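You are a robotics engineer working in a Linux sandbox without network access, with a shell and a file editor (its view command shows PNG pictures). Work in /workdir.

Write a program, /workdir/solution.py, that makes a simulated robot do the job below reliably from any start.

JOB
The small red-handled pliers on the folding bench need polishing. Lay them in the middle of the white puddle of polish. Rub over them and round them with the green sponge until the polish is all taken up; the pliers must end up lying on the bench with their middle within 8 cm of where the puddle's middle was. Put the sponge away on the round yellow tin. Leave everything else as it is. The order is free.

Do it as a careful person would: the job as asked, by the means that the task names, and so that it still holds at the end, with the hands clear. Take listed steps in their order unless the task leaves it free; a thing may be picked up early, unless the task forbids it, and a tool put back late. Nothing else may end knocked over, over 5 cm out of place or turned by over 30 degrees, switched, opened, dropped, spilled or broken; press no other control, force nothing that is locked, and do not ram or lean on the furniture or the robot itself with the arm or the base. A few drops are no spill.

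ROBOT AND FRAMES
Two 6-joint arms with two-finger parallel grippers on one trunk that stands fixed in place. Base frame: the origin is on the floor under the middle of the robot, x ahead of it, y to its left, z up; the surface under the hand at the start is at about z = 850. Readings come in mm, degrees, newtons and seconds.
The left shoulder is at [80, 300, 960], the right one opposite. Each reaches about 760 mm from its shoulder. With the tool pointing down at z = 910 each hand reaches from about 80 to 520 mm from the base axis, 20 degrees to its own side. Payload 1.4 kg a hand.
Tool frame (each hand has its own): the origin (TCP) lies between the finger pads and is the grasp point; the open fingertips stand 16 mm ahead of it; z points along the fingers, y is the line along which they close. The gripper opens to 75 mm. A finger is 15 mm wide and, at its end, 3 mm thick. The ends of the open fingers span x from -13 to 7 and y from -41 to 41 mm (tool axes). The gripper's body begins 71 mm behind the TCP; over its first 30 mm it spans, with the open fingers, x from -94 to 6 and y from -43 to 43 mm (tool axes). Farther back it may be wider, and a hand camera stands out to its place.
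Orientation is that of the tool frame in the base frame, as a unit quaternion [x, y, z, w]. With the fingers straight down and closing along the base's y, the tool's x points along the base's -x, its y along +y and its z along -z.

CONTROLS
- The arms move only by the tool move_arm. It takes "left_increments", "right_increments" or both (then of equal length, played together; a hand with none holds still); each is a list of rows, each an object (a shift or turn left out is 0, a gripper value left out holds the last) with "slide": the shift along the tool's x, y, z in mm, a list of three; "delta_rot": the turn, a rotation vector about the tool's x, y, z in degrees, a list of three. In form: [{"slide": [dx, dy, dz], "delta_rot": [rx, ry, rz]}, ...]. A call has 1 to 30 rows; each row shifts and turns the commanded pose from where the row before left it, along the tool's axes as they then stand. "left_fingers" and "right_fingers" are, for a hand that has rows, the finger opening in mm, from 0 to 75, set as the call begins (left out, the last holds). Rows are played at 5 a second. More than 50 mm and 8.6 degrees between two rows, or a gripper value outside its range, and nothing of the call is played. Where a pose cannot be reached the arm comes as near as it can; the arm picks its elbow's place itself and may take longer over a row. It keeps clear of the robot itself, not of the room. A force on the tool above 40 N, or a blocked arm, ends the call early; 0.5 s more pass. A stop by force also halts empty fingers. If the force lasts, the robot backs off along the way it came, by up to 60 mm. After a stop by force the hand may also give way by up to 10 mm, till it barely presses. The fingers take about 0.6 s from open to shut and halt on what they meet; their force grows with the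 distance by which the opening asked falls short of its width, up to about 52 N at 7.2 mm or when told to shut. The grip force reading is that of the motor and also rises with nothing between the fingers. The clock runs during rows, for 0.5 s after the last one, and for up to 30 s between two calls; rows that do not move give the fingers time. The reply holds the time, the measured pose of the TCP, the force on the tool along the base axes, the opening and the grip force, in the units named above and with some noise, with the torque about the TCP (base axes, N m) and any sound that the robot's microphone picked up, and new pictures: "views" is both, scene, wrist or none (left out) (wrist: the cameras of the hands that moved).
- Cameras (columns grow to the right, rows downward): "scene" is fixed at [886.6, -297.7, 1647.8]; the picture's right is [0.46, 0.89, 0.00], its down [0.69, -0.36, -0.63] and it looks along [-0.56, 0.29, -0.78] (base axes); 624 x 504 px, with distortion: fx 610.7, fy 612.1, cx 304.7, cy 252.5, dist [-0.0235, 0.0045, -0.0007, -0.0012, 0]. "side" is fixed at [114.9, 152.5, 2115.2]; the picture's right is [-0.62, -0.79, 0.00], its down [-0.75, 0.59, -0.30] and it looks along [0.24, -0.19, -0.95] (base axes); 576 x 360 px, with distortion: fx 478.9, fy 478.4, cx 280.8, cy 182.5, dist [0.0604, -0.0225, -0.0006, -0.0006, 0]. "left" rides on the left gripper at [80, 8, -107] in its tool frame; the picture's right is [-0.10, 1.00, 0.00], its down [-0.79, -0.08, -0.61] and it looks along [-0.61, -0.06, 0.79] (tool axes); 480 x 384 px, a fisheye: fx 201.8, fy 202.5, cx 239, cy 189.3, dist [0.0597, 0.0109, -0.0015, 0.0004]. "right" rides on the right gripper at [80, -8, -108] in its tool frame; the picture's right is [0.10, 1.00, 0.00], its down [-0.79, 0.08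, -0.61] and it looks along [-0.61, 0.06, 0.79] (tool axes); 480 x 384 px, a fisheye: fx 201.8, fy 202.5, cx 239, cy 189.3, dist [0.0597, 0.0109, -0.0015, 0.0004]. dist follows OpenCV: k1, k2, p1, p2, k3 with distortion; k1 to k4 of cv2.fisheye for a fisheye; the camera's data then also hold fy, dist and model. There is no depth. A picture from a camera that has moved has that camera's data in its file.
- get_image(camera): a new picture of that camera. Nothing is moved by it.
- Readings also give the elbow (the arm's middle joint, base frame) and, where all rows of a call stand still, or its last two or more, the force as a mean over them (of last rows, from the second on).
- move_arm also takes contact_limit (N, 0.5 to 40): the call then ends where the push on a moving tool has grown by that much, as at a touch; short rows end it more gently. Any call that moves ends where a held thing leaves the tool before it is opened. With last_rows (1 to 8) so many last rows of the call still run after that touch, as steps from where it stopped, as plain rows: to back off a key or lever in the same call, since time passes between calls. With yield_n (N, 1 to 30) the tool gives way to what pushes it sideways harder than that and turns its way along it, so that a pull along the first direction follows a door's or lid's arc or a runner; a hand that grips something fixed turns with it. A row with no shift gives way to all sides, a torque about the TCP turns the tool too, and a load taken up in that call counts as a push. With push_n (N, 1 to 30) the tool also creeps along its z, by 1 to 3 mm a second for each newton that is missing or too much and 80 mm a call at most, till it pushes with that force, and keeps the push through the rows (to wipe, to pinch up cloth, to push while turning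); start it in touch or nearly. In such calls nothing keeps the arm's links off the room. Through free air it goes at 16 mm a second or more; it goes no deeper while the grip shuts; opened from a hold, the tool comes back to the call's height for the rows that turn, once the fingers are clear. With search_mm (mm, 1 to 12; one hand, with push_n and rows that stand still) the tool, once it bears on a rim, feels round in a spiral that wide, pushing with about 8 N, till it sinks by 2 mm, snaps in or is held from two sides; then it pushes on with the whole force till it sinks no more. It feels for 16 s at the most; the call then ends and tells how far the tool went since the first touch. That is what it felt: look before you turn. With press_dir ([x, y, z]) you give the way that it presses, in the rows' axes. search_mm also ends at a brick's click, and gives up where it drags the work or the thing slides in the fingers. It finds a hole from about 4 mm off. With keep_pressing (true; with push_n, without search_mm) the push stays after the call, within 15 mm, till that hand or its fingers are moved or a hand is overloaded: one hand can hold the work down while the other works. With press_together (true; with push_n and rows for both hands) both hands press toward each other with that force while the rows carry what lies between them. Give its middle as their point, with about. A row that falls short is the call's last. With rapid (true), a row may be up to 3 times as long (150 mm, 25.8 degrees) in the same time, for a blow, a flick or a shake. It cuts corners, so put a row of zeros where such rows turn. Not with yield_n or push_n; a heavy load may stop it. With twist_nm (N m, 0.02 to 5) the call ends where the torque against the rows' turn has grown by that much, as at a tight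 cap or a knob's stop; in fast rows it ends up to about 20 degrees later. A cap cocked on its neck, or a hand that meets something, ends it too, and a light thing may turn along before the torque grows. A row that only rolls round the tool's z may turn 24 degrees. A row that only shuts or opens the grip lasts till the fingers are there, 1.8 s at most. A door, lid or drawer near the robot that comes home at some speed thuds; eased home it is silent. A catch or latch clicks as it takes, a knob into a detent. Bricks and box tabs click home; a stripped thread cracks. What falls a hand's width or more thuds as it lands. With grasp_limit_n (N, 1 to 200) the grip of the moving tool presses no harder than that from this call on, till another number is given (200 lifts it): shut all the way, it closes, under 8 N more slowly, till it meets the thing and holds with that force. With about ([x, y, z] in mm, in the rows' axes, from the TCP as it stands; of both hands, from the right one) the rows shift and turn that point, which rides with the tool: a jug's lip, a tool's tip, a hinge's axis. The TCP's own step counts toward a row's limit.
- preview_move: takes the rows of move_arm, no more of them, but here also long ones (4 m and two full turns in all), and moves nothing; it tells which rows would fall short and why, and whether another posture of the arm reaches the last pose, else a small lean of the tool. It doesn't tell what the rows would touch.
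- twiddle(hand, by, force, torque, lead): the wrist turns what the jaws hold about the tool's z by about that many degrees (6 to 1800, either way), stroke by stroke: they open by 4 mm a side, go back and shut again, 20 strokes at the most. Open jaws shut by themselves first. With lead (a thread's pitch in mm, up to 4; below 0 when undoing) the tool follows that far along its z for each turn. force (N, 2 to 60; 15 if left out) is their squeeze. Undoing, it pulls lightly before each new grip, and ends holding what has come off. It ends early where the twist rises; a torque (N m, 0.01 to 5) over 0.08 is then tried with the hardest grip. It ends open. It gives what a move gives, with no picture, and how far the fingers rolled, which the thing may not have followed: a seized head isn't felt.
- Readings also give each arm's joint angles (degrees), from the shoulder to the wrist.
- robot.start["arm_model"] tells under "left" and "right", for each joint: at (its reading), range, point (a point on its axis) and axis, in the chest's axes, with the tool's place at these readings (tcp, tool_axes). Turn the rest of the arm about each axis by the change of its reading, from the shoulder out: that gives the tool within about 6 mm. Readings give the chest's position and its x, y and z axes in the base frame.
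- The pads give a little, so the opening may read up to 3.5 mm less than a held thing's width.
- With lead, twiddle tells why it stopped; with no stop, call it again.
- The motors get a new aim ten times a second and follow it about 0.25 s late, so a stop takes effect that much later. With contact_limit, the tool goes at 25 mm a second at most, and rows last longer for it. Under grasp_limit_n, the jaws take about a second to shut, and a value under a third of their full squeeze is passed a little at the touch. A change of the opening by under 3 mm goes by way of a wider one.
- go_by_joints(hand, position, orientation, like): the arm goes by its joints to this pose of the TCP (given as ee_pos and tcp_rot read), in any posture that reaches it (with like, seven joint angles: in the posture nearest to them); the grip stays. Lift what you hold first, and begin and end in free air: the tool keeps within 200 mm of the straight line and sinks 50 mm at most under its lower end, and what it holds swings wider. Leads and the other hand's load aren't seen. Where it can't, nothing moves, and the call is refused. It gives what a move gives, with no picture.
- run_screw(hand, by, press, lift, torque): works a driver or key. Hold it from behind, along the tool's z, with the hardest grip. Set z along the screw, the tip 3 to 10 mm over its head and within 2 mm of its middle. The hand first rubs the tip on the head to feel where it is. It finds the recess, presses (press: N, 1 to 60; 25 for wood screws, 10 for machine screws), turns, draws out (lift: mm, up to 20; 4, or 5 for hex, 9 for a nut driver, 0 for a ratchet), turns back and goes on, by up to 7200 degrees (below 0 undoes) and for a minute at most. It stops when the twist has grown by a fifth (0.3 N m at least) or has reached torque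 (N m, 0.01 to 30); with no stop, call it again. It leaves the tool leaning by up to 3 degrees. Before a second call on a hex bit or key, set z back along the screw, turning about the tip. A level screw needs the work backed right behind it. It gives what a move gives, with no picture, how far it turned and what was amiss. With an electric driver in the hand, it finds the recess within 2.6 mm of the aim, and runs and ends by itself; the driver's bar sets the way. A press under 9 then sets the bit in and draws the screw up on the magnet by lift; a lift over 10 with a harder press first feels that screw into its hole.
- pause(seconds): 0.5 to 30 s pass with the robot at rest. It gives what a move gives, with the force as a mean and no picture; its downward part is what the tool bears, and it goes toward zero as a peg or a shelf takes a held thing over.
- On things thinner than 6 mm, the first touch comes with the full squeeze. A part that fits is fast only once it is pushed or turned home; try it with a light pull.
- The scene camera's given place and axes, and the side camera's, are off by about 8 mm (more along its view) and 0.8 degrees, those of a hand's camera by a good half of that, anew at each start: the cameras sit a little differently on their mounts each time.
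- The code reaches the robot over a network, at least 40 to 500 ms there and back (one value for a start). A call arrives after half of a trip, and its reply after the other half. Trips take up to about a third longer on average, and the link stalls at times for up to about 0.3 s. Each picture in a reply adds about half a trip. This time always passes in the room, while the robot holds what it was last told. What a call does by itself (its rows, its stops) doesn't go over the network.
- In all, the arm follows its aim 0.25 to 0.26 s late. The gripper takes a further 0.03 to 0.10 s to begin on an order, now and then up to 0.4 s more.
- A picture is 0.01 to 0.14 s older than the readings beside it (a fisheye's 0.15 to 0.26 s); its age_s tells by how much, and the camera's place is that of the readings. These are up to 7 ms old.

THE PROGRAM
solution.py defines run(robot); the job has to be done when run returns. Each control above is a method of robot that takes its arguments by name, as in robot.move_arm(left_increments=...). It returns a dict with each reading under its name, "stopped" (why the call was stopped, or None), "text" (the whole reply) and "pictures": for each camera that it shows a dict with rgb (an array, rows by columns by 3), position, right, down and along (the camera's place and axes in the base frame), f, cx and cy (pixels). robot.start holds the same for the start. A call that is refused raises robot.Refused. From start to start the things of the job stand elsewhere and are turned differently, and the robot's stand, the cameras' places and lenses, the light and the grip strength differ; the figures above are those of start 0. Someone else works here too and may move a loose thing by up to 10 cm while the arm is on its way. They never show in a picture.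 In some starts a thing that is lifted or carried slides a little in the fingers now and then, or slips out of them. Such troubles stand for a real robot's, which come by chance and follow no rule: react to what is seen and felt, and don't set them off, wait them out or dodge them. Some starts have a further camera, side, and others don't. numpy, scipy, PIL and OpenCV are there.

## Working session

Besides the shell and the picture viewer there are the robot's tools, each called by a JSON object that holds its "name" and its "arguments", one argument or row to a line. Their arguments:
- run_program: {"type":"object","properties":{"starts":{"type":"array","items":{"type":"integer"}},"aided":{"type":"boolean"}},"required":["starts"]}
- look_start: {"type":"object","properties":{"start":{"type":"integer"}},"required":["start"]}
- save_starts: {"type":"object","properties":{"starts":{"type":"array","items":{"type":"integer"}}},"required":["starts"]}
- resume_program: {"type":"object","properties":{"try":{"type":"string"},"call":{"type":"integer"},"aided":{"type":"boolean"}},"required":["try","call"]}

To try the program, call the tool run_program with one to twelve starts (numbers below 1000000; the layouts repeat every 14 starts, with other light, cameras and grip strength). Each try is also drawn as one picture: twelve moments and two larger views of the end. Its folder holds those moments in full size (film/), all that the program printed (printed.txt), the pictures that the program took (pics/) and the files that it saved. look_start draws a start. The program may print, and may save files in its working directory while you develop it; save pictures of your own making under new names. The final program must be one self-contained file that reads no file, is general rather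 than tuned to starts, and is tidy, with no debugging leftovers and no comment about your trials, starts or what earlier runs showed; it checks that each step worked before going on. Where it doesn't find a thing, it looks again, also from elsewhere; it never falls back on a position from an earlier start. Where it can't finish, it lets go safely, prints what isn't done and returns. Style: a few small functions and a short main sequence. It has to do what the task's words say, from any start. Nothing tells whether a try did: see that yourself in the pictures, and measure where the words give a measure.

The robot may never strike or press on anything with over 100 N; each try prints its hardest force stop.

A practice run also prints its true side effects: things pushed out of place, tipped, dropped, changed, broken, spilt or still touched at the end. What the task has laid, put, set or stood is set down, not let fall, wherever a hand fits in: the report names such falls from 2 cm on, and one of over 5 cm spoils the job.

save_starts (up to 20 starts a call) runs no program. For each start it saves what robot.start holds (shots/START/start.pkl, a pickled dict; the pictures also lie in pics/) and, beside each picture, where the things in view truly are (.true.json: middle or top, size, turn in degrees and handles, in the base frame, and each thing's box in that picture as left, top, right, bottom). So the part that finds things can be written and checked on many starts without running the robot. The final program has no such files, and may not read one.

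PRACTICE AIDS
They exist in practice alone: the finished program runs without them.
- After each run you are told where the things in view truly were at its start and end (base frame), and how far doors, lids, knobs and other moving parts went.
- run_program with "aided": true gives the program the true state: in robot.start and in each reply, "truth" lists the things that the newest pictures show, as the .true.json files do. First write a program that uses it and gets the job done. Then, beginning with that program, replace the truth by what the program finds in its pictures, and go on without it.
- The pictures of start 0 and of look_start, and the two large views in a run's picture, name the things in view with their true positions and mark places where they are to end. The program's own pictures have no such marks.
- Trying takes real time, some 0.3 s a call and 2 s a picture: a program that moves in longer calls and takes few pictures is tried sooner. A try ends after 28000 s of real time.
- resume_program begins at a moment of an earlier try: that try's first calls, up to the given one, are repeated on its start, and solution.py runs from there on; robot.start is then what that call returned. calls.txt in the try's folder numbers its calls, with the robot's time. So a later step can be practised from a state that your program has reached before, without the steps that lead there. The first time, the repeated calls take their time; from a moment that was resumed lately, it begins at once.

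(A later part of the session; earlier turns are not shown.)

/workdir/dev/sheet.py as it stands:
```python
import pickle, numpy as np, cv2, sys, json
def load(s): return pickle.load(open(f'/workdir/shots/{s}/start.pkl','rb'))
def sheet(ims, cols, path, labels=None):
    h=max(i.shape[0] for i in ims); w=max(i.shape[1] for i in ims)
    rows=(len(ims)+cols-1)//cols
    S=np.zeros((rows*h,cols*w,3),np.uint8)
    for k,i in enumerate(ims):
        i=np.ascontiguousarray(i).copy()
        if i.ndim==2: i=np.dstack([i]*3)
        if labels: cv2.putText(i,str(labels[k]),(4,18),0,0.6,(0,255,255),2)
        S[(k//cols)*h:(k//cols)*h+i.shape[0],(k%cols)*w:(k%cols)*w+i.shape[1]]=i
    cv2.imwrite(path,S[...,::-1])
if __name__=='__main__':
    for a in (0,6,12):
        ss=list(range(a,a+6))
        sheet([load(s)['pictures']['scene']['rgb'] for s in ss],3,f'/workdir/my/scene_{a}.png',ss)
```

View /workdir/my/scene_0.png

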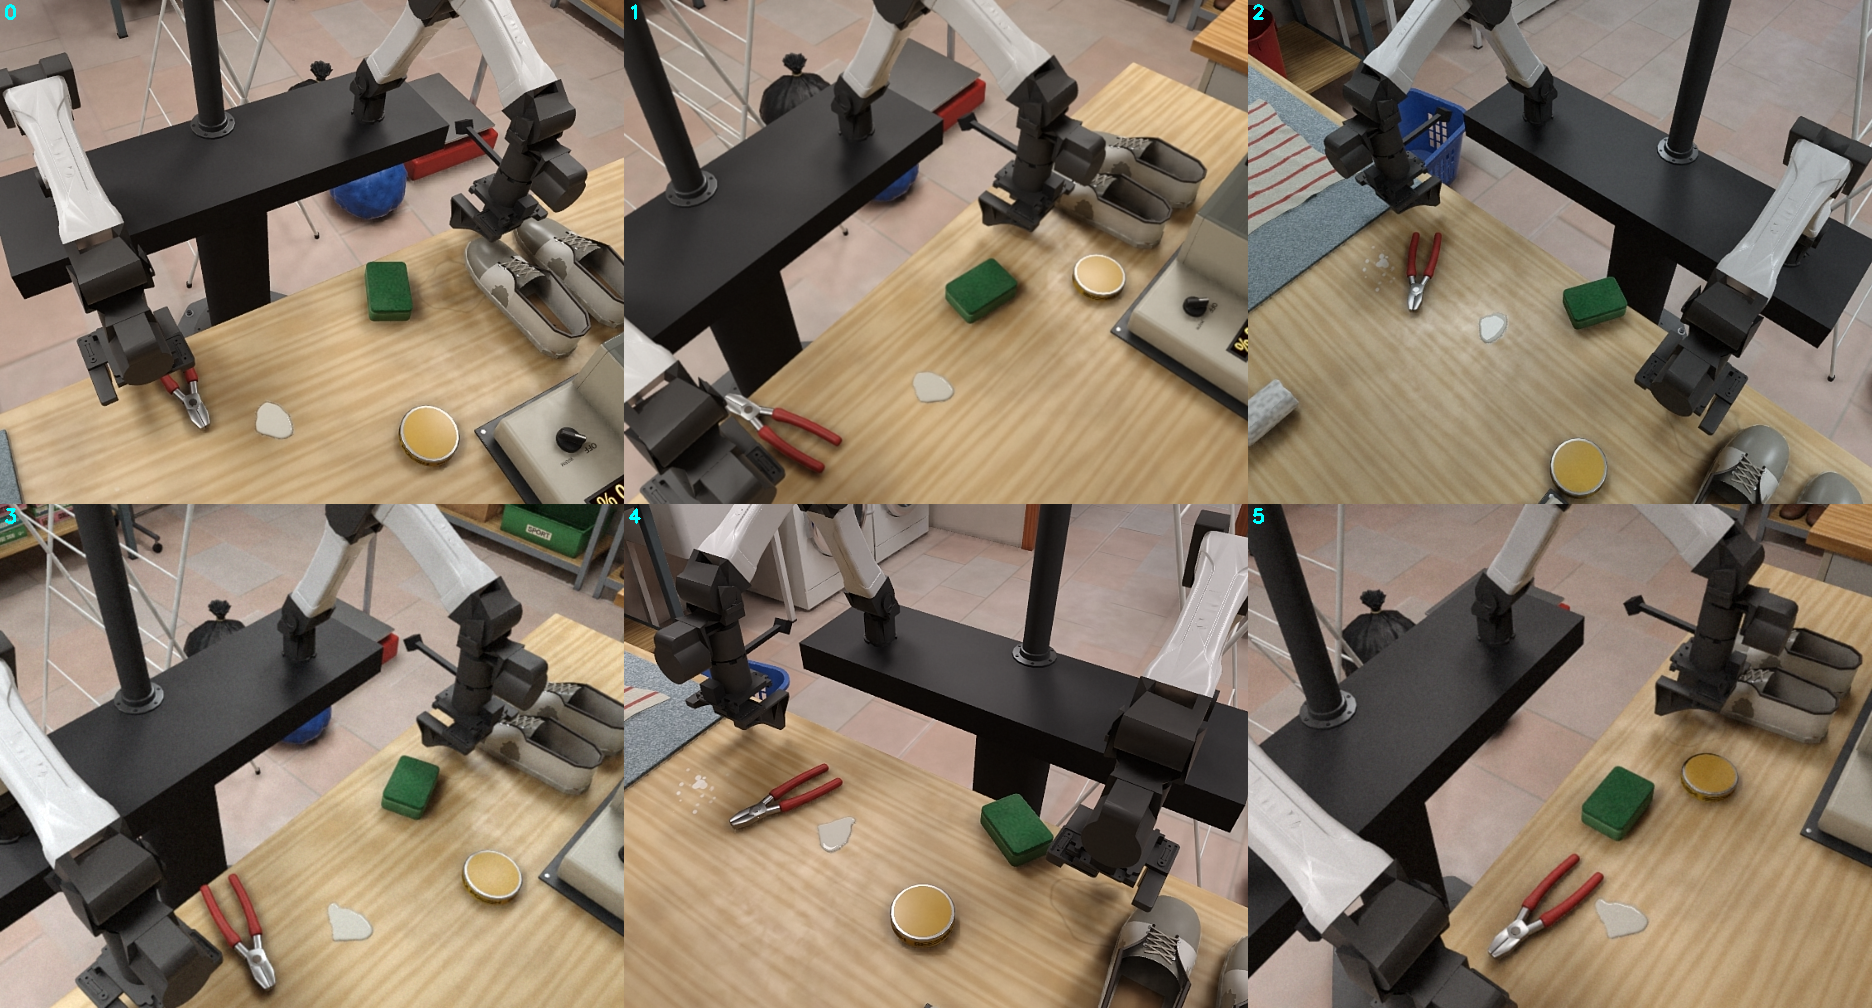

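View /workdir/my/scene_6.png

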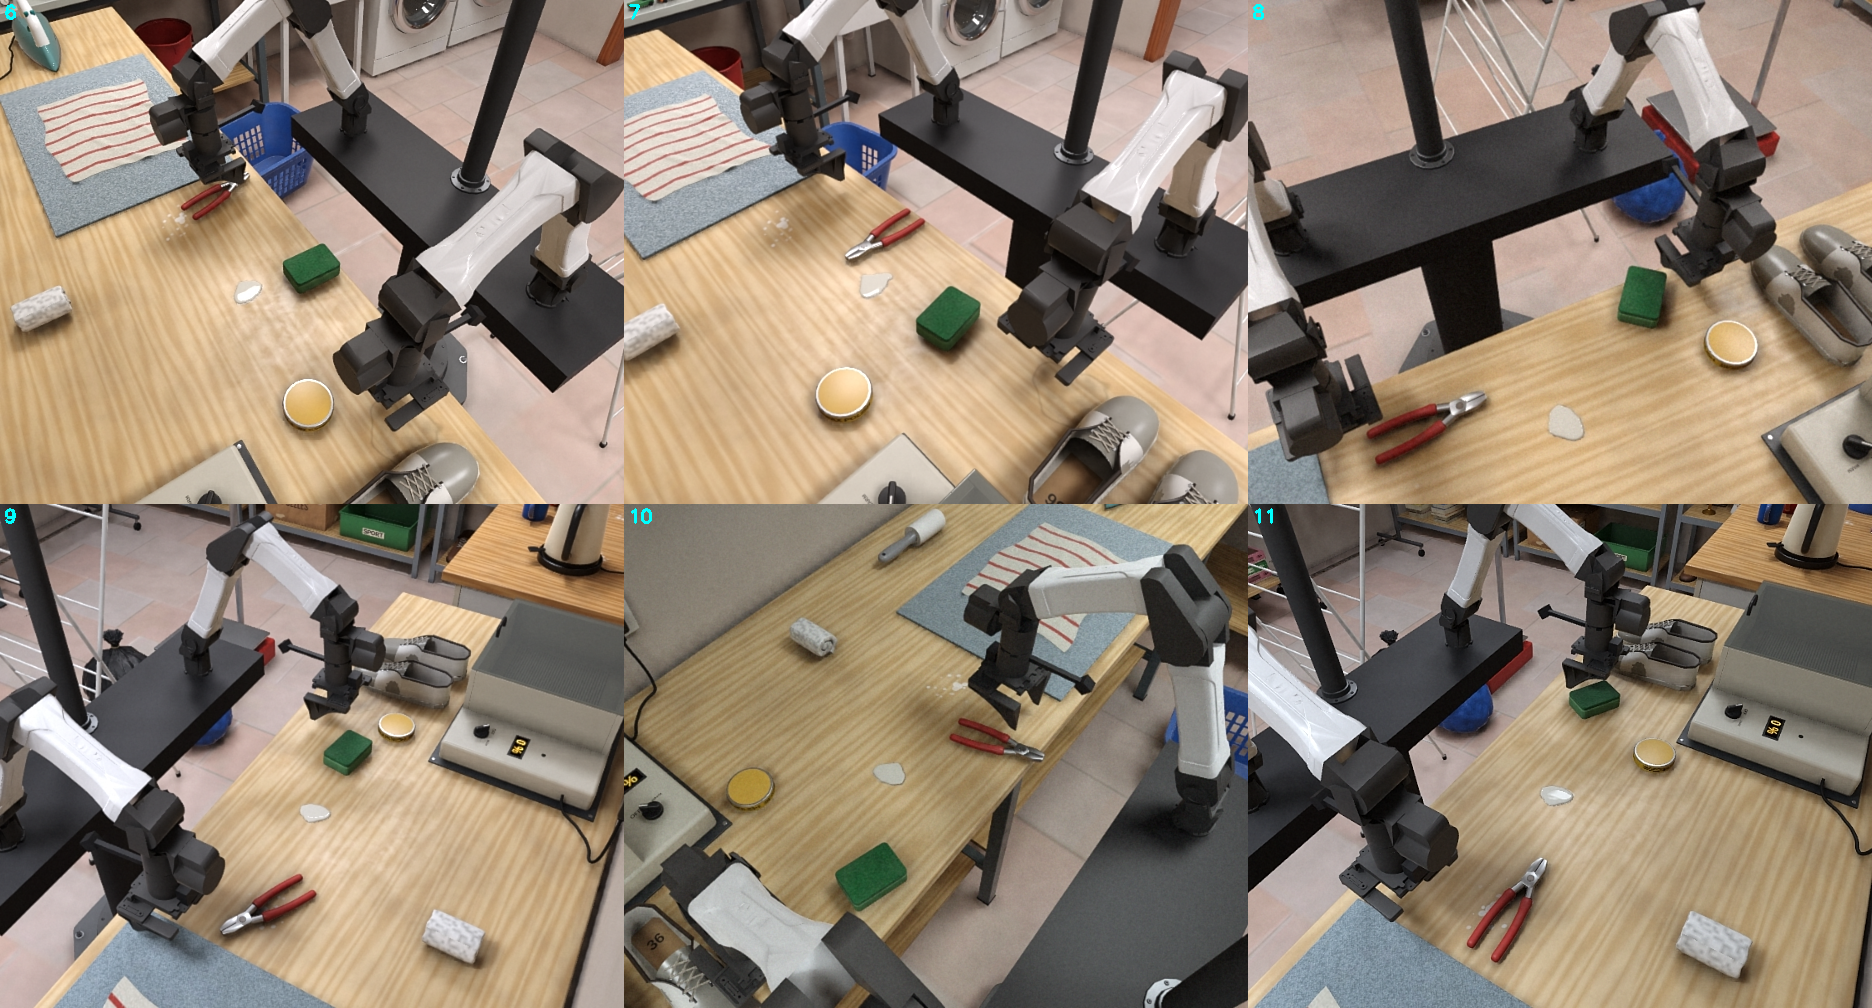

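```bash
cd /workdir; cat > dev/tr.py <<'E'
import json,glob
def truth(s):
    T={}
    for f in glob.glob(f'/workdir/shots/{s}/pics/*.true.json'):
        for o in json.load(open(f))['things']: T.setdefault(o['name'],o)
    return T
if __name__=='__main__':
  names=set()
  for s in range(14):
    T=truth(s); names|=set(T)
    import numpy as np
    c=np.array(T['sponge']['corners'])[:,:2]; e=[c[1]-c[0],c[2]-c[1]]; e.sort(key=lambda v:-np.hypot(*v))
    print(s,'bench',T['folding bench']['top'],'pl',T['pliers']['centre'][:2],T['pliers']['yaw'],'sp',T['sponge']['centre'][:2],round(np.degrees(np.arctan2(e[0][1],e[0][0]))%180),'tin',T['wax tin']['centre'][:2],'shoe',T['shoe']['centre'][:2])
  print(names)
E
python3 dev/tr.py; cd dev; python3 -c "
from sheet import *
ss=list(range(1,10))
sheet([load(s)['pictures']['side']['rgb'] for s in ss],3,'/workdir/my/side.png',ss)
print([s for s in range(20) if 'side' not in load(s)['pictures']])
for s in range(20):
    p=load(s)['pictures']; print(s,[(c,p[c]['f'],p[c]['rgb'].shape[:2],p[c].get('model')) for c in p])
"
```

```text
0 bench [738.0, -400.0, 850.0] pl [454.0, -261.0] 3.0 sp [462.0, 93.0] 153 tin [687.0, 18.0] shoe [558.0, 281.0]
1 bench [688.0, -250.0, 850.0] pl [404.0, -184.0] -166.0 sp [474.0, 156.0] 77 tin [594.0, 300.0] shoe [508.0, 431.0]
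2 bench [688.0, -250.0, 850.0] pl [525.0, -188.0] 39.0 sp [381.0, 97.0] 149 tin [613.0, 244.0] shoe [508.0, 431.0]
3 bench [688.0, -300.0, 850.0] pl [428.0, -176.0] -18.0 sp [433.0, 175.0] 110 tin [613.0, 130.0] shoe [508.0, 381.0]
4 bench [688.0, -300.0, 850.0] pl [504.0, -169.0] -20.0 sp [389.0, 161.0] 58 tin [569.0, 119.0] shoe [508.0, 381.0]
5 bench [688.0, -300.0, 850.0] pl [425.0, -103.0] -100.0 sp [431.0, 83.0] 89 tin [515.0, 200.0] shoe [508.0, 381.0]
6 bench [688.0, -250.0, 850.0] pl [446.0, -265.0] -167.0 sp [395.0, 20.0] 179 tin [545.0, 241.0] shoe [508.0, 431.0]
7 bench [688.0, -250.0, 850.0] pl [433.0, -94.0] 2.0 sp [483.0, 139.0] 9 tin [684.0, 131.0] shoe [508.0, 431.0]
8 bench [738.0, -250.0, 850.0] pl [494.0, -184.0] 92.0 sp [436.0, 196.0] 139 tin [570.0, 276.0] shoe [558.0, 431.0]
9 bench [688.0, -200.0, 850.0] pl [548.0, -188.0] -116.0 sp [507.0, 209.0] 82 tin [561.0, 339.0] shoe [508.0, 481.0]
10 bench [688.0, -300.0, 850.0] pl [403.0, -222.0] -166.0 sp [409.0, 110.0] 74 tin [682.0, 118.0] shoe [508.0, 381.0]
11 bench [688.0, -250.0, 850.0] pl [585.0, -230.0] 91.0 sp [462.0, 255.0] 59 tin [636.0, 168.0] shoe [508.0, 431.0]
12 bench [688.0, -250.0, 850.0] pl [409.0, -93.0] -79.0 sp [396.0, 189.0] 151 tin [638.0, 195.0] shoe [508.0, 431.0]
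13 bench [688.0, -300.0, 850.0] pl [532.0, -227.0] 36.0 sp [424.0, 138.0] 21 tin [688.0, 138.0] shoe [508.0, 381.0]
{'tea towel', 'wax tin', 'shoe', 'folding bench', 'pliers', 'ironing pad', 'shoe dryer dial', 'sponge'}
[]
0 [('scene', 610.7, (504, 624), 'radial'), ('right', 201.8, (384, 480), 'fisheye'), ('left', 201.8, (384, 480), 'fisheye'), ('side', 478.9, (360, 576), 'radial')]
1 [('scene', 666.8, (504, 624), 'radial'), ('right', 201.8, (384, 480), 'fisheye'), ('left', 201.8, (384, 480), 'fisheye'), ('side', 478.9, (360, 576), 'radial')]
2 [('scene', 573.8, (504, 624), 'radial'), ('right', 201.8, (384, 480), 'fisheye'), ('left', 201.8, (384, 480), 'fisheye'), ('side', 478.9, (360, 576), 'radial')]
3 [('scene', 624.5, (504, 624), 'radial'), ('right', 201.8, (384, 480), 'fisheye'), ('left', 201.8, (384, 480), 'fisheye'), ('side', 454.9, (360, 576), 'radial')]
4 [('scene', 571.3, (504, 624), 'radial'), ('right', 201.8, (384, 480), 'fisheye'), ('left', 201.8, (384, 480), 'fisheye'), ('side', 422.6, (360, 576), 'radial')]
5 [('scene', 666.8, (504, 624), 'radial'), ('right', 201.8, (384, 480), 'fisheye'), ('left', 201.8, (384, 480), 'fisheye'), ('side', 465.4, (360, 576), 'radial')]
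6 [('scene', 490.7, (504, 624), 'radial'), ('right', 201.8, (384, 480), 'fisheye'), ('left', 201.8, (384, 480), 'fisheye'), ('side', 478.9, (360, 576), 'radial')]
7 [('scene', 523.1, (504, 624), 'radial'), ('right', 201.8, (384, 480), 'fisheye'), ('left', 201.8, (384, 480), 'fisheye'), ('side', 356.9, (360, 576), 'radial')]
8 [('scene', 619.4, (504, 624), 'radial'), ('right', 201.8, (384, 480), 'fisheye'), ('left', 201.8, (384, 480), 'fisheye'), ('side', 478.9, (360, 576), 'radial')]
9 [('scene', 666.8, (504, 624), 'radial'), ('right', 201.8, (384, 480), 'fisheye'), ('left', 201.8, (384, 480), 'fisheye'), ('side', 478.9, (360, 576), 'radial')]
10 [('scene', 568.1, (504, 624), 'radial'), ('right', 201.8, (384, 480), 'fisheye'), ('left', 201.8, (384, 480), 'fisheye'), ('side', 429.4, (360, 576), 'radial')]
11 [('scene', 499.9, (504, 624), 'radial'), ('right', 201.8, (384, 480), 'fisheye'), ('left', 201.8, (384, 480), 'fisheye'), ('side', 444.8, (360, 576), 'radial')]
12 [('scene', 576.3, (504, 624), 'radial'), ('right', 201.8, (384, 480), 'fisheye'), ('left', 201.8, (384, 480), 'fisheye'), ('side', 424.0, (360, 576), 'radial')]
13 [('scene', 598.5, (504, 624), 'radial'), ('right', 201.8, (384, 480), 'fisheye'), ('left', 201.8, (384, 480), 'fisheye'), ('side', 384.5, (360, 576), 'radial')]
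14 [('scene', 666.8, (504, 624), 'radial'), ('right', 201.8, (384, 480), 'fisheye'), ('left', 201.8, (384, 480), 'fisheye'), ('side', 478.9, (360, 576), 'radial')]
15 [('scene', 470.0, (504, 624), 'radial'), ('right', 201.8, (384, 480), 'fisheye'), ('left', 201.8, (384, 480), 'fisheye'), ('side', 354.4, (360, 576), 'radial')]
16 [('scene', 490.7, (504, 624), 'radial'), ('right', 201.8, (384, 480), 'fisheye'), ('left', 201.8, (384, 480), 'fisheye'), ('side', 364.5, (360, 576), 'radial')]
17 [('scene', 666.8, (504, 624), 'radial'), ('right', 201.8, (384, 480), 'fisheye'), ('left', 201.8, (384, 480), 'fisheye'), ('side', 389.9, (360, 576), 'radial')]
18 [('scene', 564.4, (504, 624), 'radial'), ('right', 201.8, (384, 480), 'fisheye'), ('left', 201.8, (384, 480), 'fisheye'), ('side', 428.7, (360, 576), 'radial')]
19 [('scene', 666.8, (504, 624), 'radial'), ('right', 201.8, (384, 480), 'fisheye'), ('left', 201.8, (384, 480), 'fisheye'), ('side', 478.9, (360, 576), 'radial')]
```

View /workdir/my/side.png

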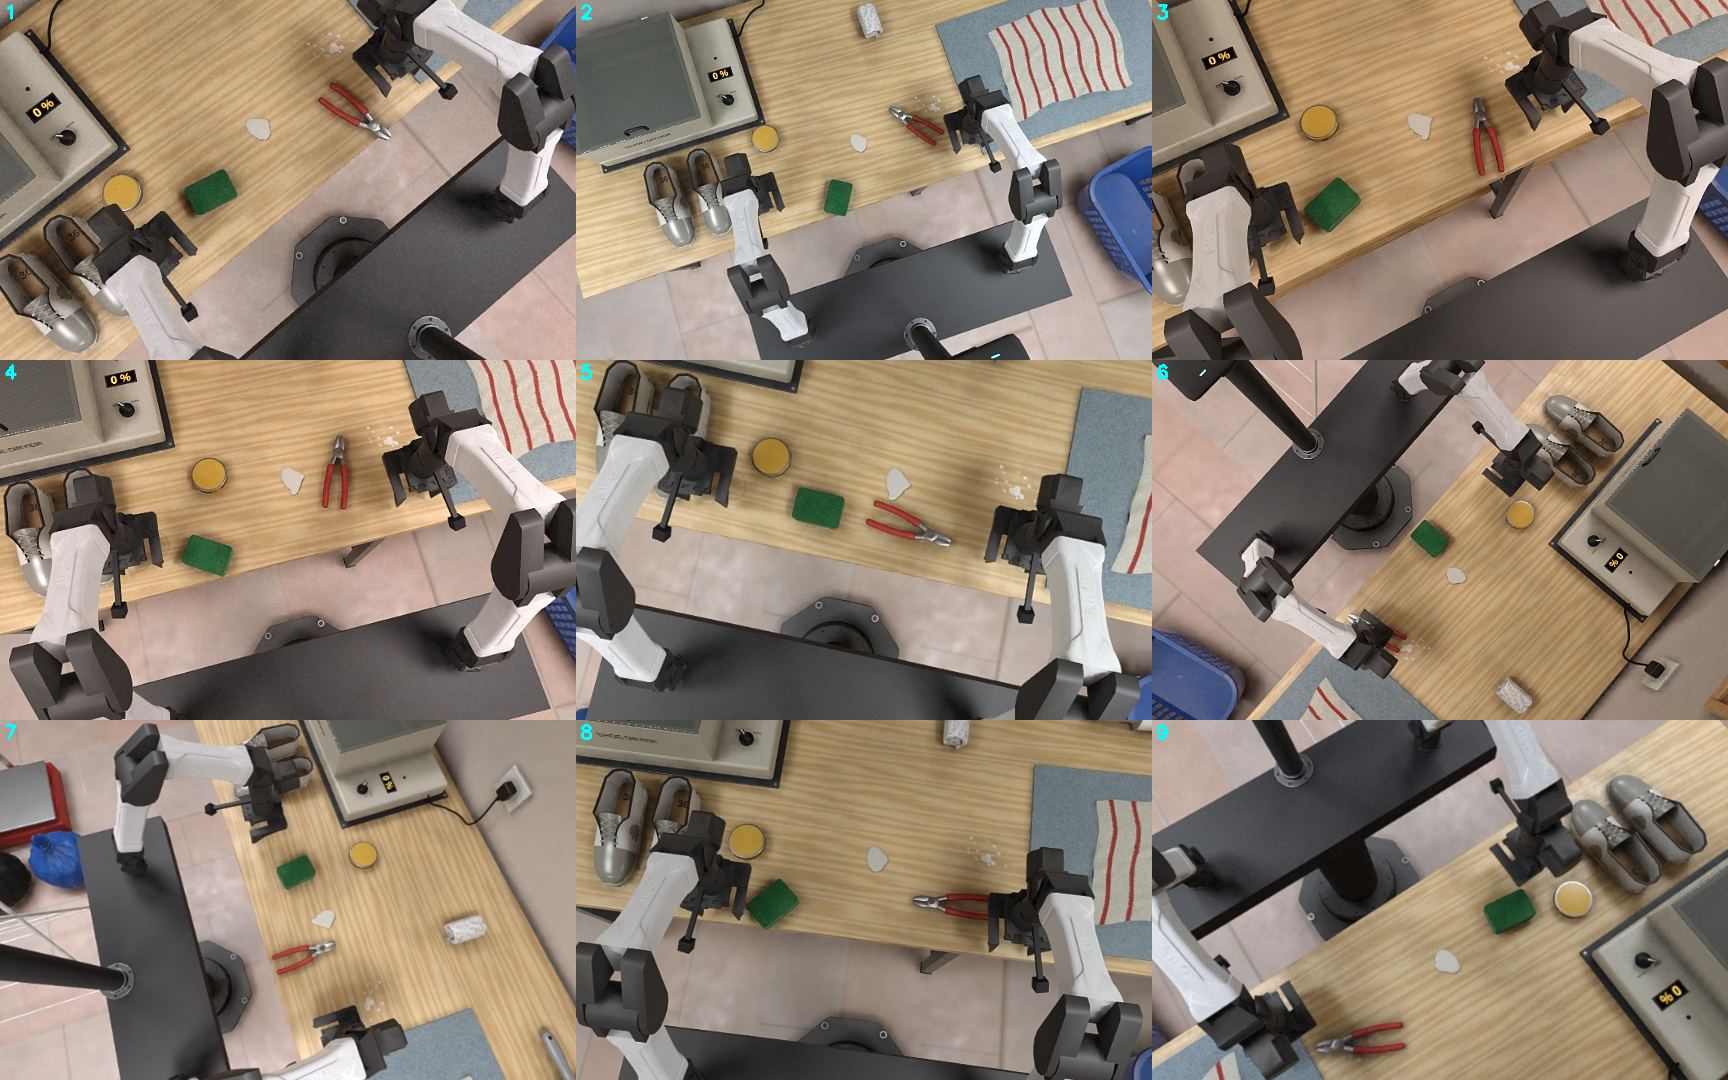

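```bash
cd /workdir; cat > dev/base.py <<'E'
import numpy as np, cv2, pickle
from scipy.spatial.transform import Rotation as Rot

UP = np.array([0.0, 0.0, 1.0])
DOWNWARD = np.diag([-1.0, 1.0, -1.0])

def attitude(yaw, pitch=0.0, lean=0.0):
    return Rot.from_euler("ZXY", [yaw, lean, -pitch], degrees=True).as_matrix() @ DOWNWARD

def wrap(a, period=360.0):
    return (a + period / 2) % period - period / 2

class Kin:
    def __init__(self, start, side):
        m = start["arm_model"][side]
        A = np.array(start["chest axes"]).T
        o = np.array(start["chest position"])
        self.pt = np.array(m["point"]) @ A.T + o
        self.ax = np.array(m["axis"]) @ A.T
        self.at = np.array(m["at"]); self.rng = np.array(m["range"])
        self.tcp = A @ m["tcp"] + o
        self.R = A @ np.array(m["tool_axes"]).T
        pt, ax = self.pt, self.ax
        W = pt[6] + ax[6] * ((pt[5] - pt[6]) @ ax[6])
        self.w = self.R.T @ (W - self.tcp)
        self.l = [np.hypot(*(pt[1]-pt[0])[:2]), np.linalg.norm(pt[3]-pt[1]), np.linalg.norm(pt[4]-pt[3]), np.linalg.norm(W-pt[4])]
        self.sign = np.array([ax[0][2], 1, 0, 1, 1, ax[5][0], ax[6][2]]).round()
        self.zero = 0
        self.zero = self.at - self.ik(self.tcp, self.R)
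    def fk(self, q):
        p, R = self.tcp, self.R
        for i in range(6, -1, -1):
            T = Rot.from_rotvec(self.ax[i] * np.radians(q[i] - self.at[i])).as_matrix()
            p, R = self.pt[i] + T @ (p - self.pt[i]), T @ R
        return p, R
    def ik(self, p, R):
        l0, l1, l2, l3 = self.l
        W = p + R @ self.w - [*self.pt[0][:2], self.pt[1][2]]
        az = np.arctan2(W[1], W[0])
        e = np.array([np.cos(az), np.sin(az), 0]); n = np.array([-e[1], e[0], 0])
        a = R[:, 2]
        ph = np.arctan2(a @ e, a[2]) % (2*np.pi)
        r, h = W @ e - l0 - l3*np.sin(ph), W[2] - l3*np.cos(ph)
        c = (r*r + h*h - l1*l1 - l2*l2) / (2*l1*l2)
        if abs(c) > 1: return None
        el = np.arccos(c)
        sh = np.arctan2(r, h) - np.arctan2(l2*np.sin(el), l1 + l2*c)
        u = np.cross(n, a)
        roll = np.arctan2(R[:, 1] @ u, R[:, 0] @ u)
        return self.zero + self.sign*np.degrees([az, sh, 0, el, ph-sh-el, np.arcsin(a @ n), roll])

def project(pic, P):
    P = np.asarray(P, float)
    d = P - pic["position"]
    x, y, z = d @ pic["right"], d @ pic["down"], d @ pic["along"]
    k = pic["dist"]
    if pic["model"] == "fisheye":
        r = np.hypot(x, y) + 1e-9
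        t = np.arctan2(r, z); t2 = t*t
        s = t*(1+t2*(k[0]+t2*(k[1]+t2*(k[2]+t2*k[3]))))/r
        u, v = x*s, y*s
    else:
        x, y = x/z, y/z; r2 = x*x+y*y
        s = 1+r2*(k[0]+r2*(k[1]+r2*k[4]))
        u = x*s+2*k[2]*x*y+k[3]*(r2+2*x*x); v = y*s+k[2]*(r2+2*y*y)+2*k[3]*x*y
    return np.stack([pic["f"]*u+pic["cx"], pic["fy"]*v+pic["cy"]], -1)

def ortho(pic, z, x0, x1, y0, y1, res=1.0):
    X, Y = np.meshgrid(np.arange(x0, x1, res), np.arange(y0, y1, res), indexing="ij")
    uv = project(pic, np.stack([X, Y, np.full_like(X, z)], -1)).astype(np.float32)
    return cv2.remap(pic["rgb"], uv[..., 0], uv[..., 1], cv2.INTER_LINEAR)

class Arm:
    def __init__(self, robot, side):
        self.robot, self.side = robot, side
        self.kin = Kin(robot.start, side) if "arm_model" in robot.start else None
        self.take(robot.start)
        self.cp, self.cR = self.p.copy(), self.R.copy()
    def take(self, r):
        s = self.side
        self.r = r
        self.p = np.array(r[s+"_ee_pos"]); self.R = Rot.from_quat(r[s+"_tcp_rot"]).as_matrix()
        self.F = np.array(r[s+"_contact_force"]); self.w = r[s+"_gripper_width"]; self.q = np.array(r[s+"_joint angles"])
    def go(self, p, R=None, step=30, turn=7, rest=1, fingers=None, **kw):
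        return self.path([(p, R)], step, turn, rest, fingers, **kw)
    def path(self, poses, step=30, turn=7, rest=1, fingers=None, **kw):
        rows = []
        for p, R in poses:
            p = np.array(p, float); R = self.cR if R is None else R
            rv = Rot.from_matrix(self.cR.T @ R).as_rotvec()
            n = int(max(1, np.ceil(np.linalg.norm(p-self.cp)/step), np.ceil(np.degrees(np.linalg.norm(rv))/turn)))
            for i in range(n):
                Ri = self.cR @ Rot.from_rotvec(rv*i/n).as_matrix()
                rows.append({"slide": (Ri.T @ (p-self.cp)/n).tolist(), "delta_rot": np.degrees(rv/n).tolist()})
            self.cp, self.cR = p, R
        rows += [{"slide": [0, 0, 0]}]*rest
        if fingers is not None: kw[self.side+"_fingers"] = fingers
        for i in range(0, len(rows), 30):
            r = self.robot.move_arm(**{self.side+"_increments": rows[i:i+30]}, **kw)
            self.take(r)
            if r["stopped"]: break
        return r
    def show(self, tag=""):
        print(tag, self.side, "t", self.r["time_s"], "cmd", self.cp.round(1), "err", (self.p-self.cp).round(1), "rot", Rot.from_matrix(self.R @ self.cR.T).as_rotvec(degrees=True).round(1), "F", self.F, "w", self.w, self.r[self.side+"_grip_force"], self.r["stopped"] or "")
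E
cd dev; python3 -c "
from base import *
from sheet import load
np.set_printoptions(suppress=True,precision=2)
st=load(0)
for side in ('left','right'):
    k=Kin(st,side); print(k.w,k.l,k.zero,k.sign)
    rng=np.random.default_rng(0)
    for i in range(4):
        q=k.at+rng.uniform(-30,30,7)*[1,1,0,1,1,1,3]
        p,R=k.fk(q); print(k.ik(p,R)-q)
print(attitude(0,30),attitude(0,0,10))
ims=[np.vstack([ortho(load(s)['pictures'][c],850,330,780,-400,420,2) for c in ('scene',)]) for s in range(16)]
from sheet import sheet
sheet(ims,4,'/workdir/my/ortho.png',list(range(16)))
"
cat > exp1.py <<'E'

def run(robot):
    np.set_printoptions(suppress=True, precision=2)
    L, R = Arm(robot, "left"), Arm(robot, "right")
    log = []
    r = R.go(R.cp + [0, 0, 100]); print(r["text"]); print([k for k in r]); R.show()
    for i in range(2):
        R.go(R.cp); R.show("zero")
    L.go(L.cp + [0, 0, 120]); L.show()
    for d in ([2,0,0],[2,0,0],[2,0,0],[-2,0,0],[-2,0,0],[-2,0,0],[0,2,0],[0,2,0],[0,2,0],[0,-2,0],[0,-2,0],[0,-2,0],[0,0,-2],[0,0,-2],[0,0,-2],[0,0,-2],[0,0,-2],[0,0,2],[0,0,2]):
        R.go(R.cp + d); R.show(str(d))
    for p, a in (([430,-176,980],(-18,0)),([430,-176,980],(-18,25)),([430,-176,920],(-18,25)),([520,-50,920],(28,25)),([520,-50,980],(28,25))):
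        r = R.go(p, attitude(*a), views="wrist", rest=2); R.show(); log.append(r); print(R.q, R.kin.ik(R.p, R.R))
    R.go([550,-250,900], attitude(0,25)); R.show()
    for i in range(16):
        R.go(R.cp + [0,0,-3]); R.show("down")
    log.append(R.go(R.cp, views="both"))
    R.go([550,-250,900]); R.show()
    r = R.go([550,-250,850], contact_limit=6); R.show("limit"); print(r["text"])
    R.go(R.cp); R.show("zero")
    R.go(R.cp+[0,0,50]); R.show("up50")
    for p, a in (([433,175,980],(-70,0)),([433,175,980],(-70,35)),([433,175,930],(-70,35)),([520,-50,960],(-37,35)),([613,130,960],(-17,35))):
        r = L.go(p, attitude(*a), views="wrist", rest=2); L.show(); log.append(r); print(L.q, L.kin.ik(L.p, L.R))
    r = robot.get_image(camera="scene"); print([k for k in r], r["text"][:300]); log.append(r)
    pickle.dump(log, open("log.pkl", "wb"))
E
cat base.py exp1.py > ../solution.py
```

```text
[ -44.04    0.07 -166.36] [np.float64(20.00024999843753), np.float64(263.99278399229024), np.float64(252.241055341909), np.float64(73.96111000716678)] [  0.01   0.     0.    13.76 -13.77  90.     0.01] [-1.  1.  0.  1.  1.  1.  1.]
[ 0. -0.  0.  0.  0.  0.  0.]
[ 0. -0.  0. -0. -0.  0. -0.]
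[-0.  0.  0.  0. -0. -0. -0.]
[ 0. -0.  0. -0.  0.  0.  0.]
[ -44.01    0.   -166.3 ] [np.float64(20.00024999843753), np.float64(263.9471348584789), np.float64(252.2816085250766), np.float64(73.94599724602249)] [ -0.     0.     0.    13.77 -13.78  90.     0.  ] [ 1.  1.  0.  1.  1. -1. -1.]
[ 0.    0.    0.   -0.01  0.01  0.    0.  ]
[ 0.   -0.01  0.    0.01  0.    0.    0.  ]
[ 0.   -0.    0.    0.01 -0.   -0.   -0.  ]
[ 0.   -0.    0.   -0.    0.01  0.    0.01]
[[-0.87  0.    0.5 ]
 [ 0.    1.    0.  ]
 [-0.5   0.   -0.87]] [[-1.    0.    0.  ]
 [ 0.    0.98  0.17]
 [ 0.    0.17 -0.98]]
```

View /workdir/my/ortho.png

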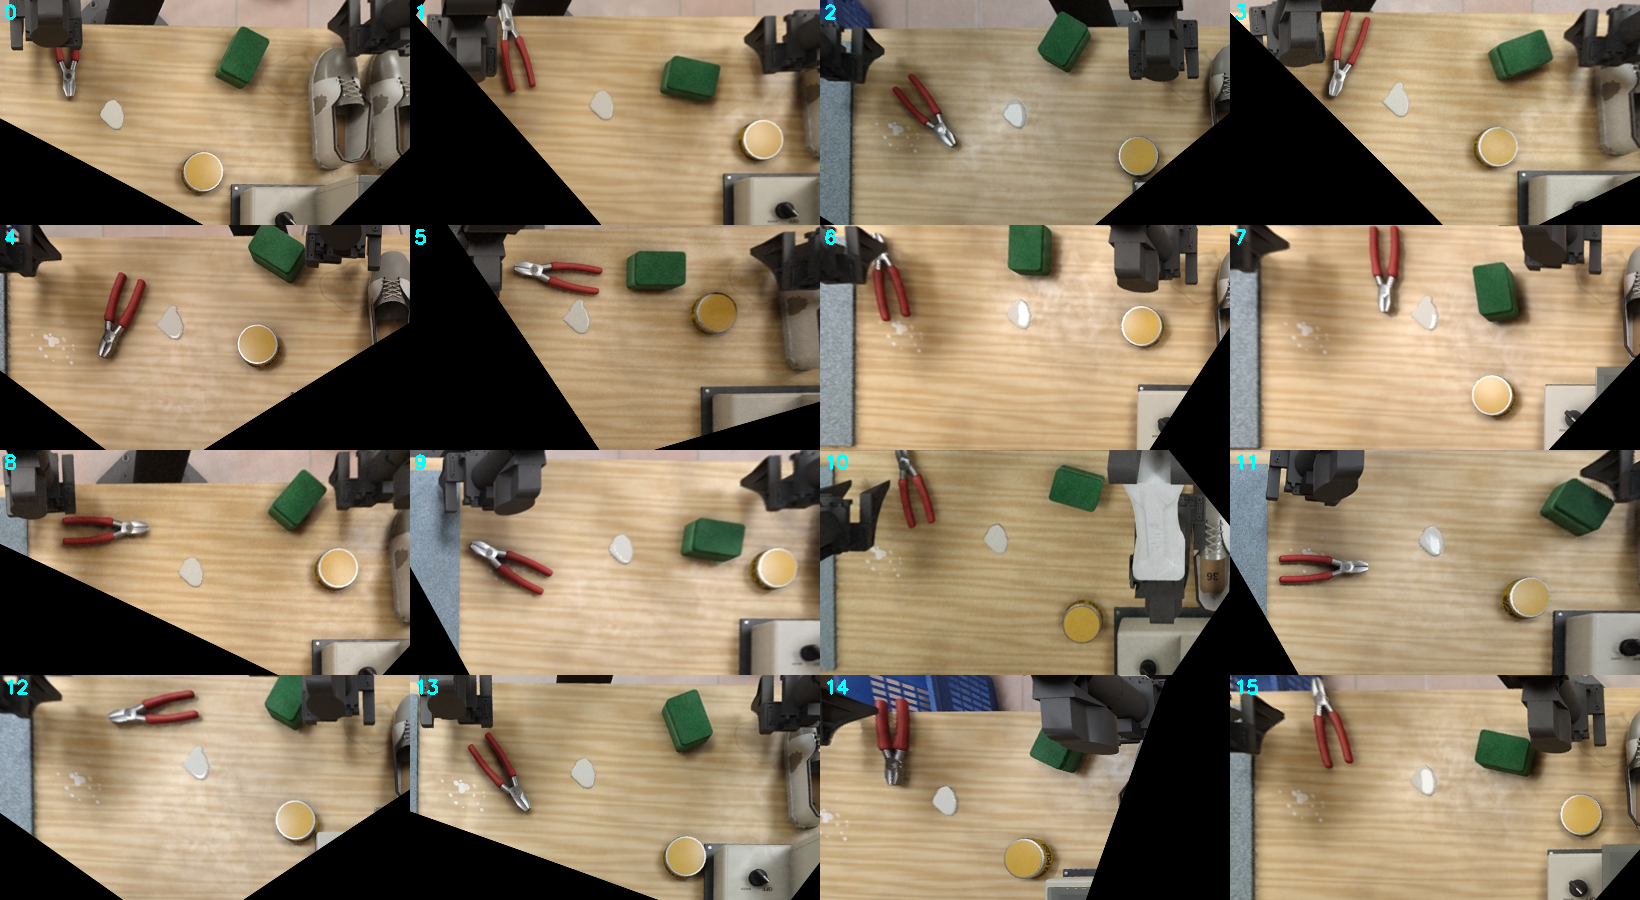

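{"name": "run_program", "arguments": {
  "starts": [3],
  "aided": true
}}

```text
start 3: the program ran to its end; ended at 78 s after 56 calls; force stops 0; side effects: none; picture: runs/002_start3/film.png
truly, at the start (base frame, mm): pliers middle [428.0, -176.0, 858.0], turned -18.0 degrees; folding bench top [688.0, -300.0, 850.0], turned -90.0 degrees; sponge middle [433.0, 175.0, 866.0]; wax tin middle [613.0, 130.0, 859.0], turned 59.0 degrees; shoe middle [508.0, 381.0, 887.0], turned -90.0 degrees; shoe middle [508.0, 499.0, 887.0], turned -90.0 degrees; shoe dryer dial middle [738.0, 255.0, 914.0], turned to 0.0 degrees (shut 0.0, open 90.0); ironing pad middle [578.0, -700.0, 854.0], turned -90.0 degrees; tea towel middle [578.0, -703.0, 859.0], its own corners [[429.0, -506.0, 859.0], [429.0, -868.0, 862.0], [709.0, -887.0, 860.0], [708.0, -526.0, 865.0]], 100% lying open
truly, at the end (base frame, mm): pliers middle [428.0, -176.0, 858.0], turned -18.0 degrees; folding bench top [688.0, -300.0, 850.0], turned -90.0 degrees; sponge middle [433.0, 175.0, 866.0]; wax tin middle [613.0, 130.0, 859.0], turned 59.0 degrees; shoe dryer dial middle [738.0, 255.0, 914.0], turned to 0.0 degrees (shut 0.0, open 90.0); shoe middle [508.0, 381.0, 887.0], turned -90.0 degrees; rolled socks middle [850.0, -200.0, 880.0], turned 0.0 degrees; shoe dryer cord middle [995.0, 114.0, 885.0]; shoe middle [508.0, 499.0, 887.0], turned -90.0 degrees; shoe dryer lid middle [826.0, 480.0, 1009.0], turned to -0.0 degrees (shut 0.0, open 100.0); shoe dryer plug middle [1038.0, 80.0, 1010.0], turned -90.0 degrees
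truly, parts that move: shoe dryer dial turns from 0 (shut) to 90 (open) degrees: 0 at the start, 0 to 0 on the way, 0 at the end; shoe dryer lid turns from 0 (shut) to 100 (open) degrees: -0 at the start, -0 to -0 on the way, -0 at the end
3  0.3] F [ 0.  -0.3 -2.7] w 75.1 0.0 
limit right t 62.5 cmd [ 550. -250.  850.] err [-2.5  1.2 36.3] rot [0.  0.8 0.4] F [-0.4  0.  -0.8] w 75.1 0.1 stopped in row 1 (right hand): the force on the tool changed by as much as was asked; the commanded pose now lies on the row's line, as far along as the tool got
time_s: 62.5
left_ee_pos: [398.3, 298.3, 1004.8]
left_tcp_rot: [0.006, 1.0, 0.004, 0.005]
left_contact_force: [-0.3, 0.3, -2.0]
left_torque: [0.01, 0.03, 0.03]
left_gripper_width: 75.1
left_grip_force: 0.1
left_joint angles: [0.5, 25.1, 0.0, 68.0, 86.3, 90.5, -0.2]
left_elbow: [192.0, 299.0, 1198.8]
right_ee_pos: [547.5, -248.8, 886.3]
right_tcp_rot: [-0.003, 0.978, 0.001, 0.21]
right_contact_force: [-0.4, 0.0, -0.8]
right_torque: [0.01, -0.02, 0.02]
right_gripper_width: 75.1
right_grip_force: 0.1
right_joint angles: [6.3, 38.4, 0.0, 75.3, 42.3, 92.5, 5.4]
right_elbow: [242.8, -280.0, 1167.0]
right joints allow a turn about the tool's z of: [110.0, -120.0]
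chest position: [0.2, 0.2, 960.1]
chest axes: [[1.0, 0.0, 0.0], [0.0, 1.0, 0.0], [0.0, 0.0, 1.0]]
stopped in row 1 (right hand): the force on the tool changed by as much as was asked; the commanded pose now lies on the row's line, as far along as the tool got
zero right t 63.6 cmd [ 550. -250.  850.] err [-1.6  1.1 35.3] rot [-0.   0.6  0.2] F [4.5 0.4 0.5] w 75.1 0.0 
up50 right t 65.0 cmd [ 550. -250.  900.] err [-2.8  1.  29.2] rot [-0.   1.1  0.2] F [-5.3  0.3 -3.2] w 75.1 0.1 
 left t 68.1 cmd [433. 175. 980.] err [-0.8 -0.1  2. ] rot [-0.  -0.4  0.4] F [-8.8  3.7 -3.6] w 75.1 0.1 
[ 23.3  35.1   0.   58.1  86.4  90.1 -46.3] [ 23.33  35.19   0.    57.94  86.49  90.16 -46.31]
 left t 70.4 cmd [433. 175. 980.] err [ 0.8 -1.1 -2.4] rot [0.6 0.4 0.2] F [ 4.6 -0.5  1.1] w 75.1 0.1 
[ 11.5  14.2   0.   91.   55.2  61.3 -53.2] [ 11.52  14.16   0.    91.11  55.13  61.26 -53.12]
 left t 72.1 cmd [433. 175. 930.] err [ 1.6 -0.6  5.9] rot [ 0.5 -0.8  0.2] F [ 0.3 -0.3  1.5] w 75.1 0.2 
[ 11.4  14.3   0.  100.7  44.2  61.3 -53.3] [ 11.47  14.29   0.   100.74  44.21  61.35 -53.28]
 left t 75.1 cmd [520. -50. 960.] err [ 1.3 -1.5  6.4] rot [-0.3 -1.  -0.7] F [-6.8  6.2 -3.3] w 75.1 0.0 
[37.4 53.3  0.  34.7 56.1 90.1 -0.4] [37.4  53.37  0.   34.49 56.19 90.11 -0.42]
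 left t 77.8 cmd [613. 130. 960.] err [ 1.4 -1.9  8.1] rot [-0.2 -1.3 -0.3] F [-3.1  1.3  0.1] w 75.1 0.1 
[17.3 53.1  0.  34.7 55.9 90.2  0. ] [17.32 53.03  0.   34.89 55.8  90.2  -0.07]
['stopped', 'text', 'taken', 'truth', 'pictures'] taken
```

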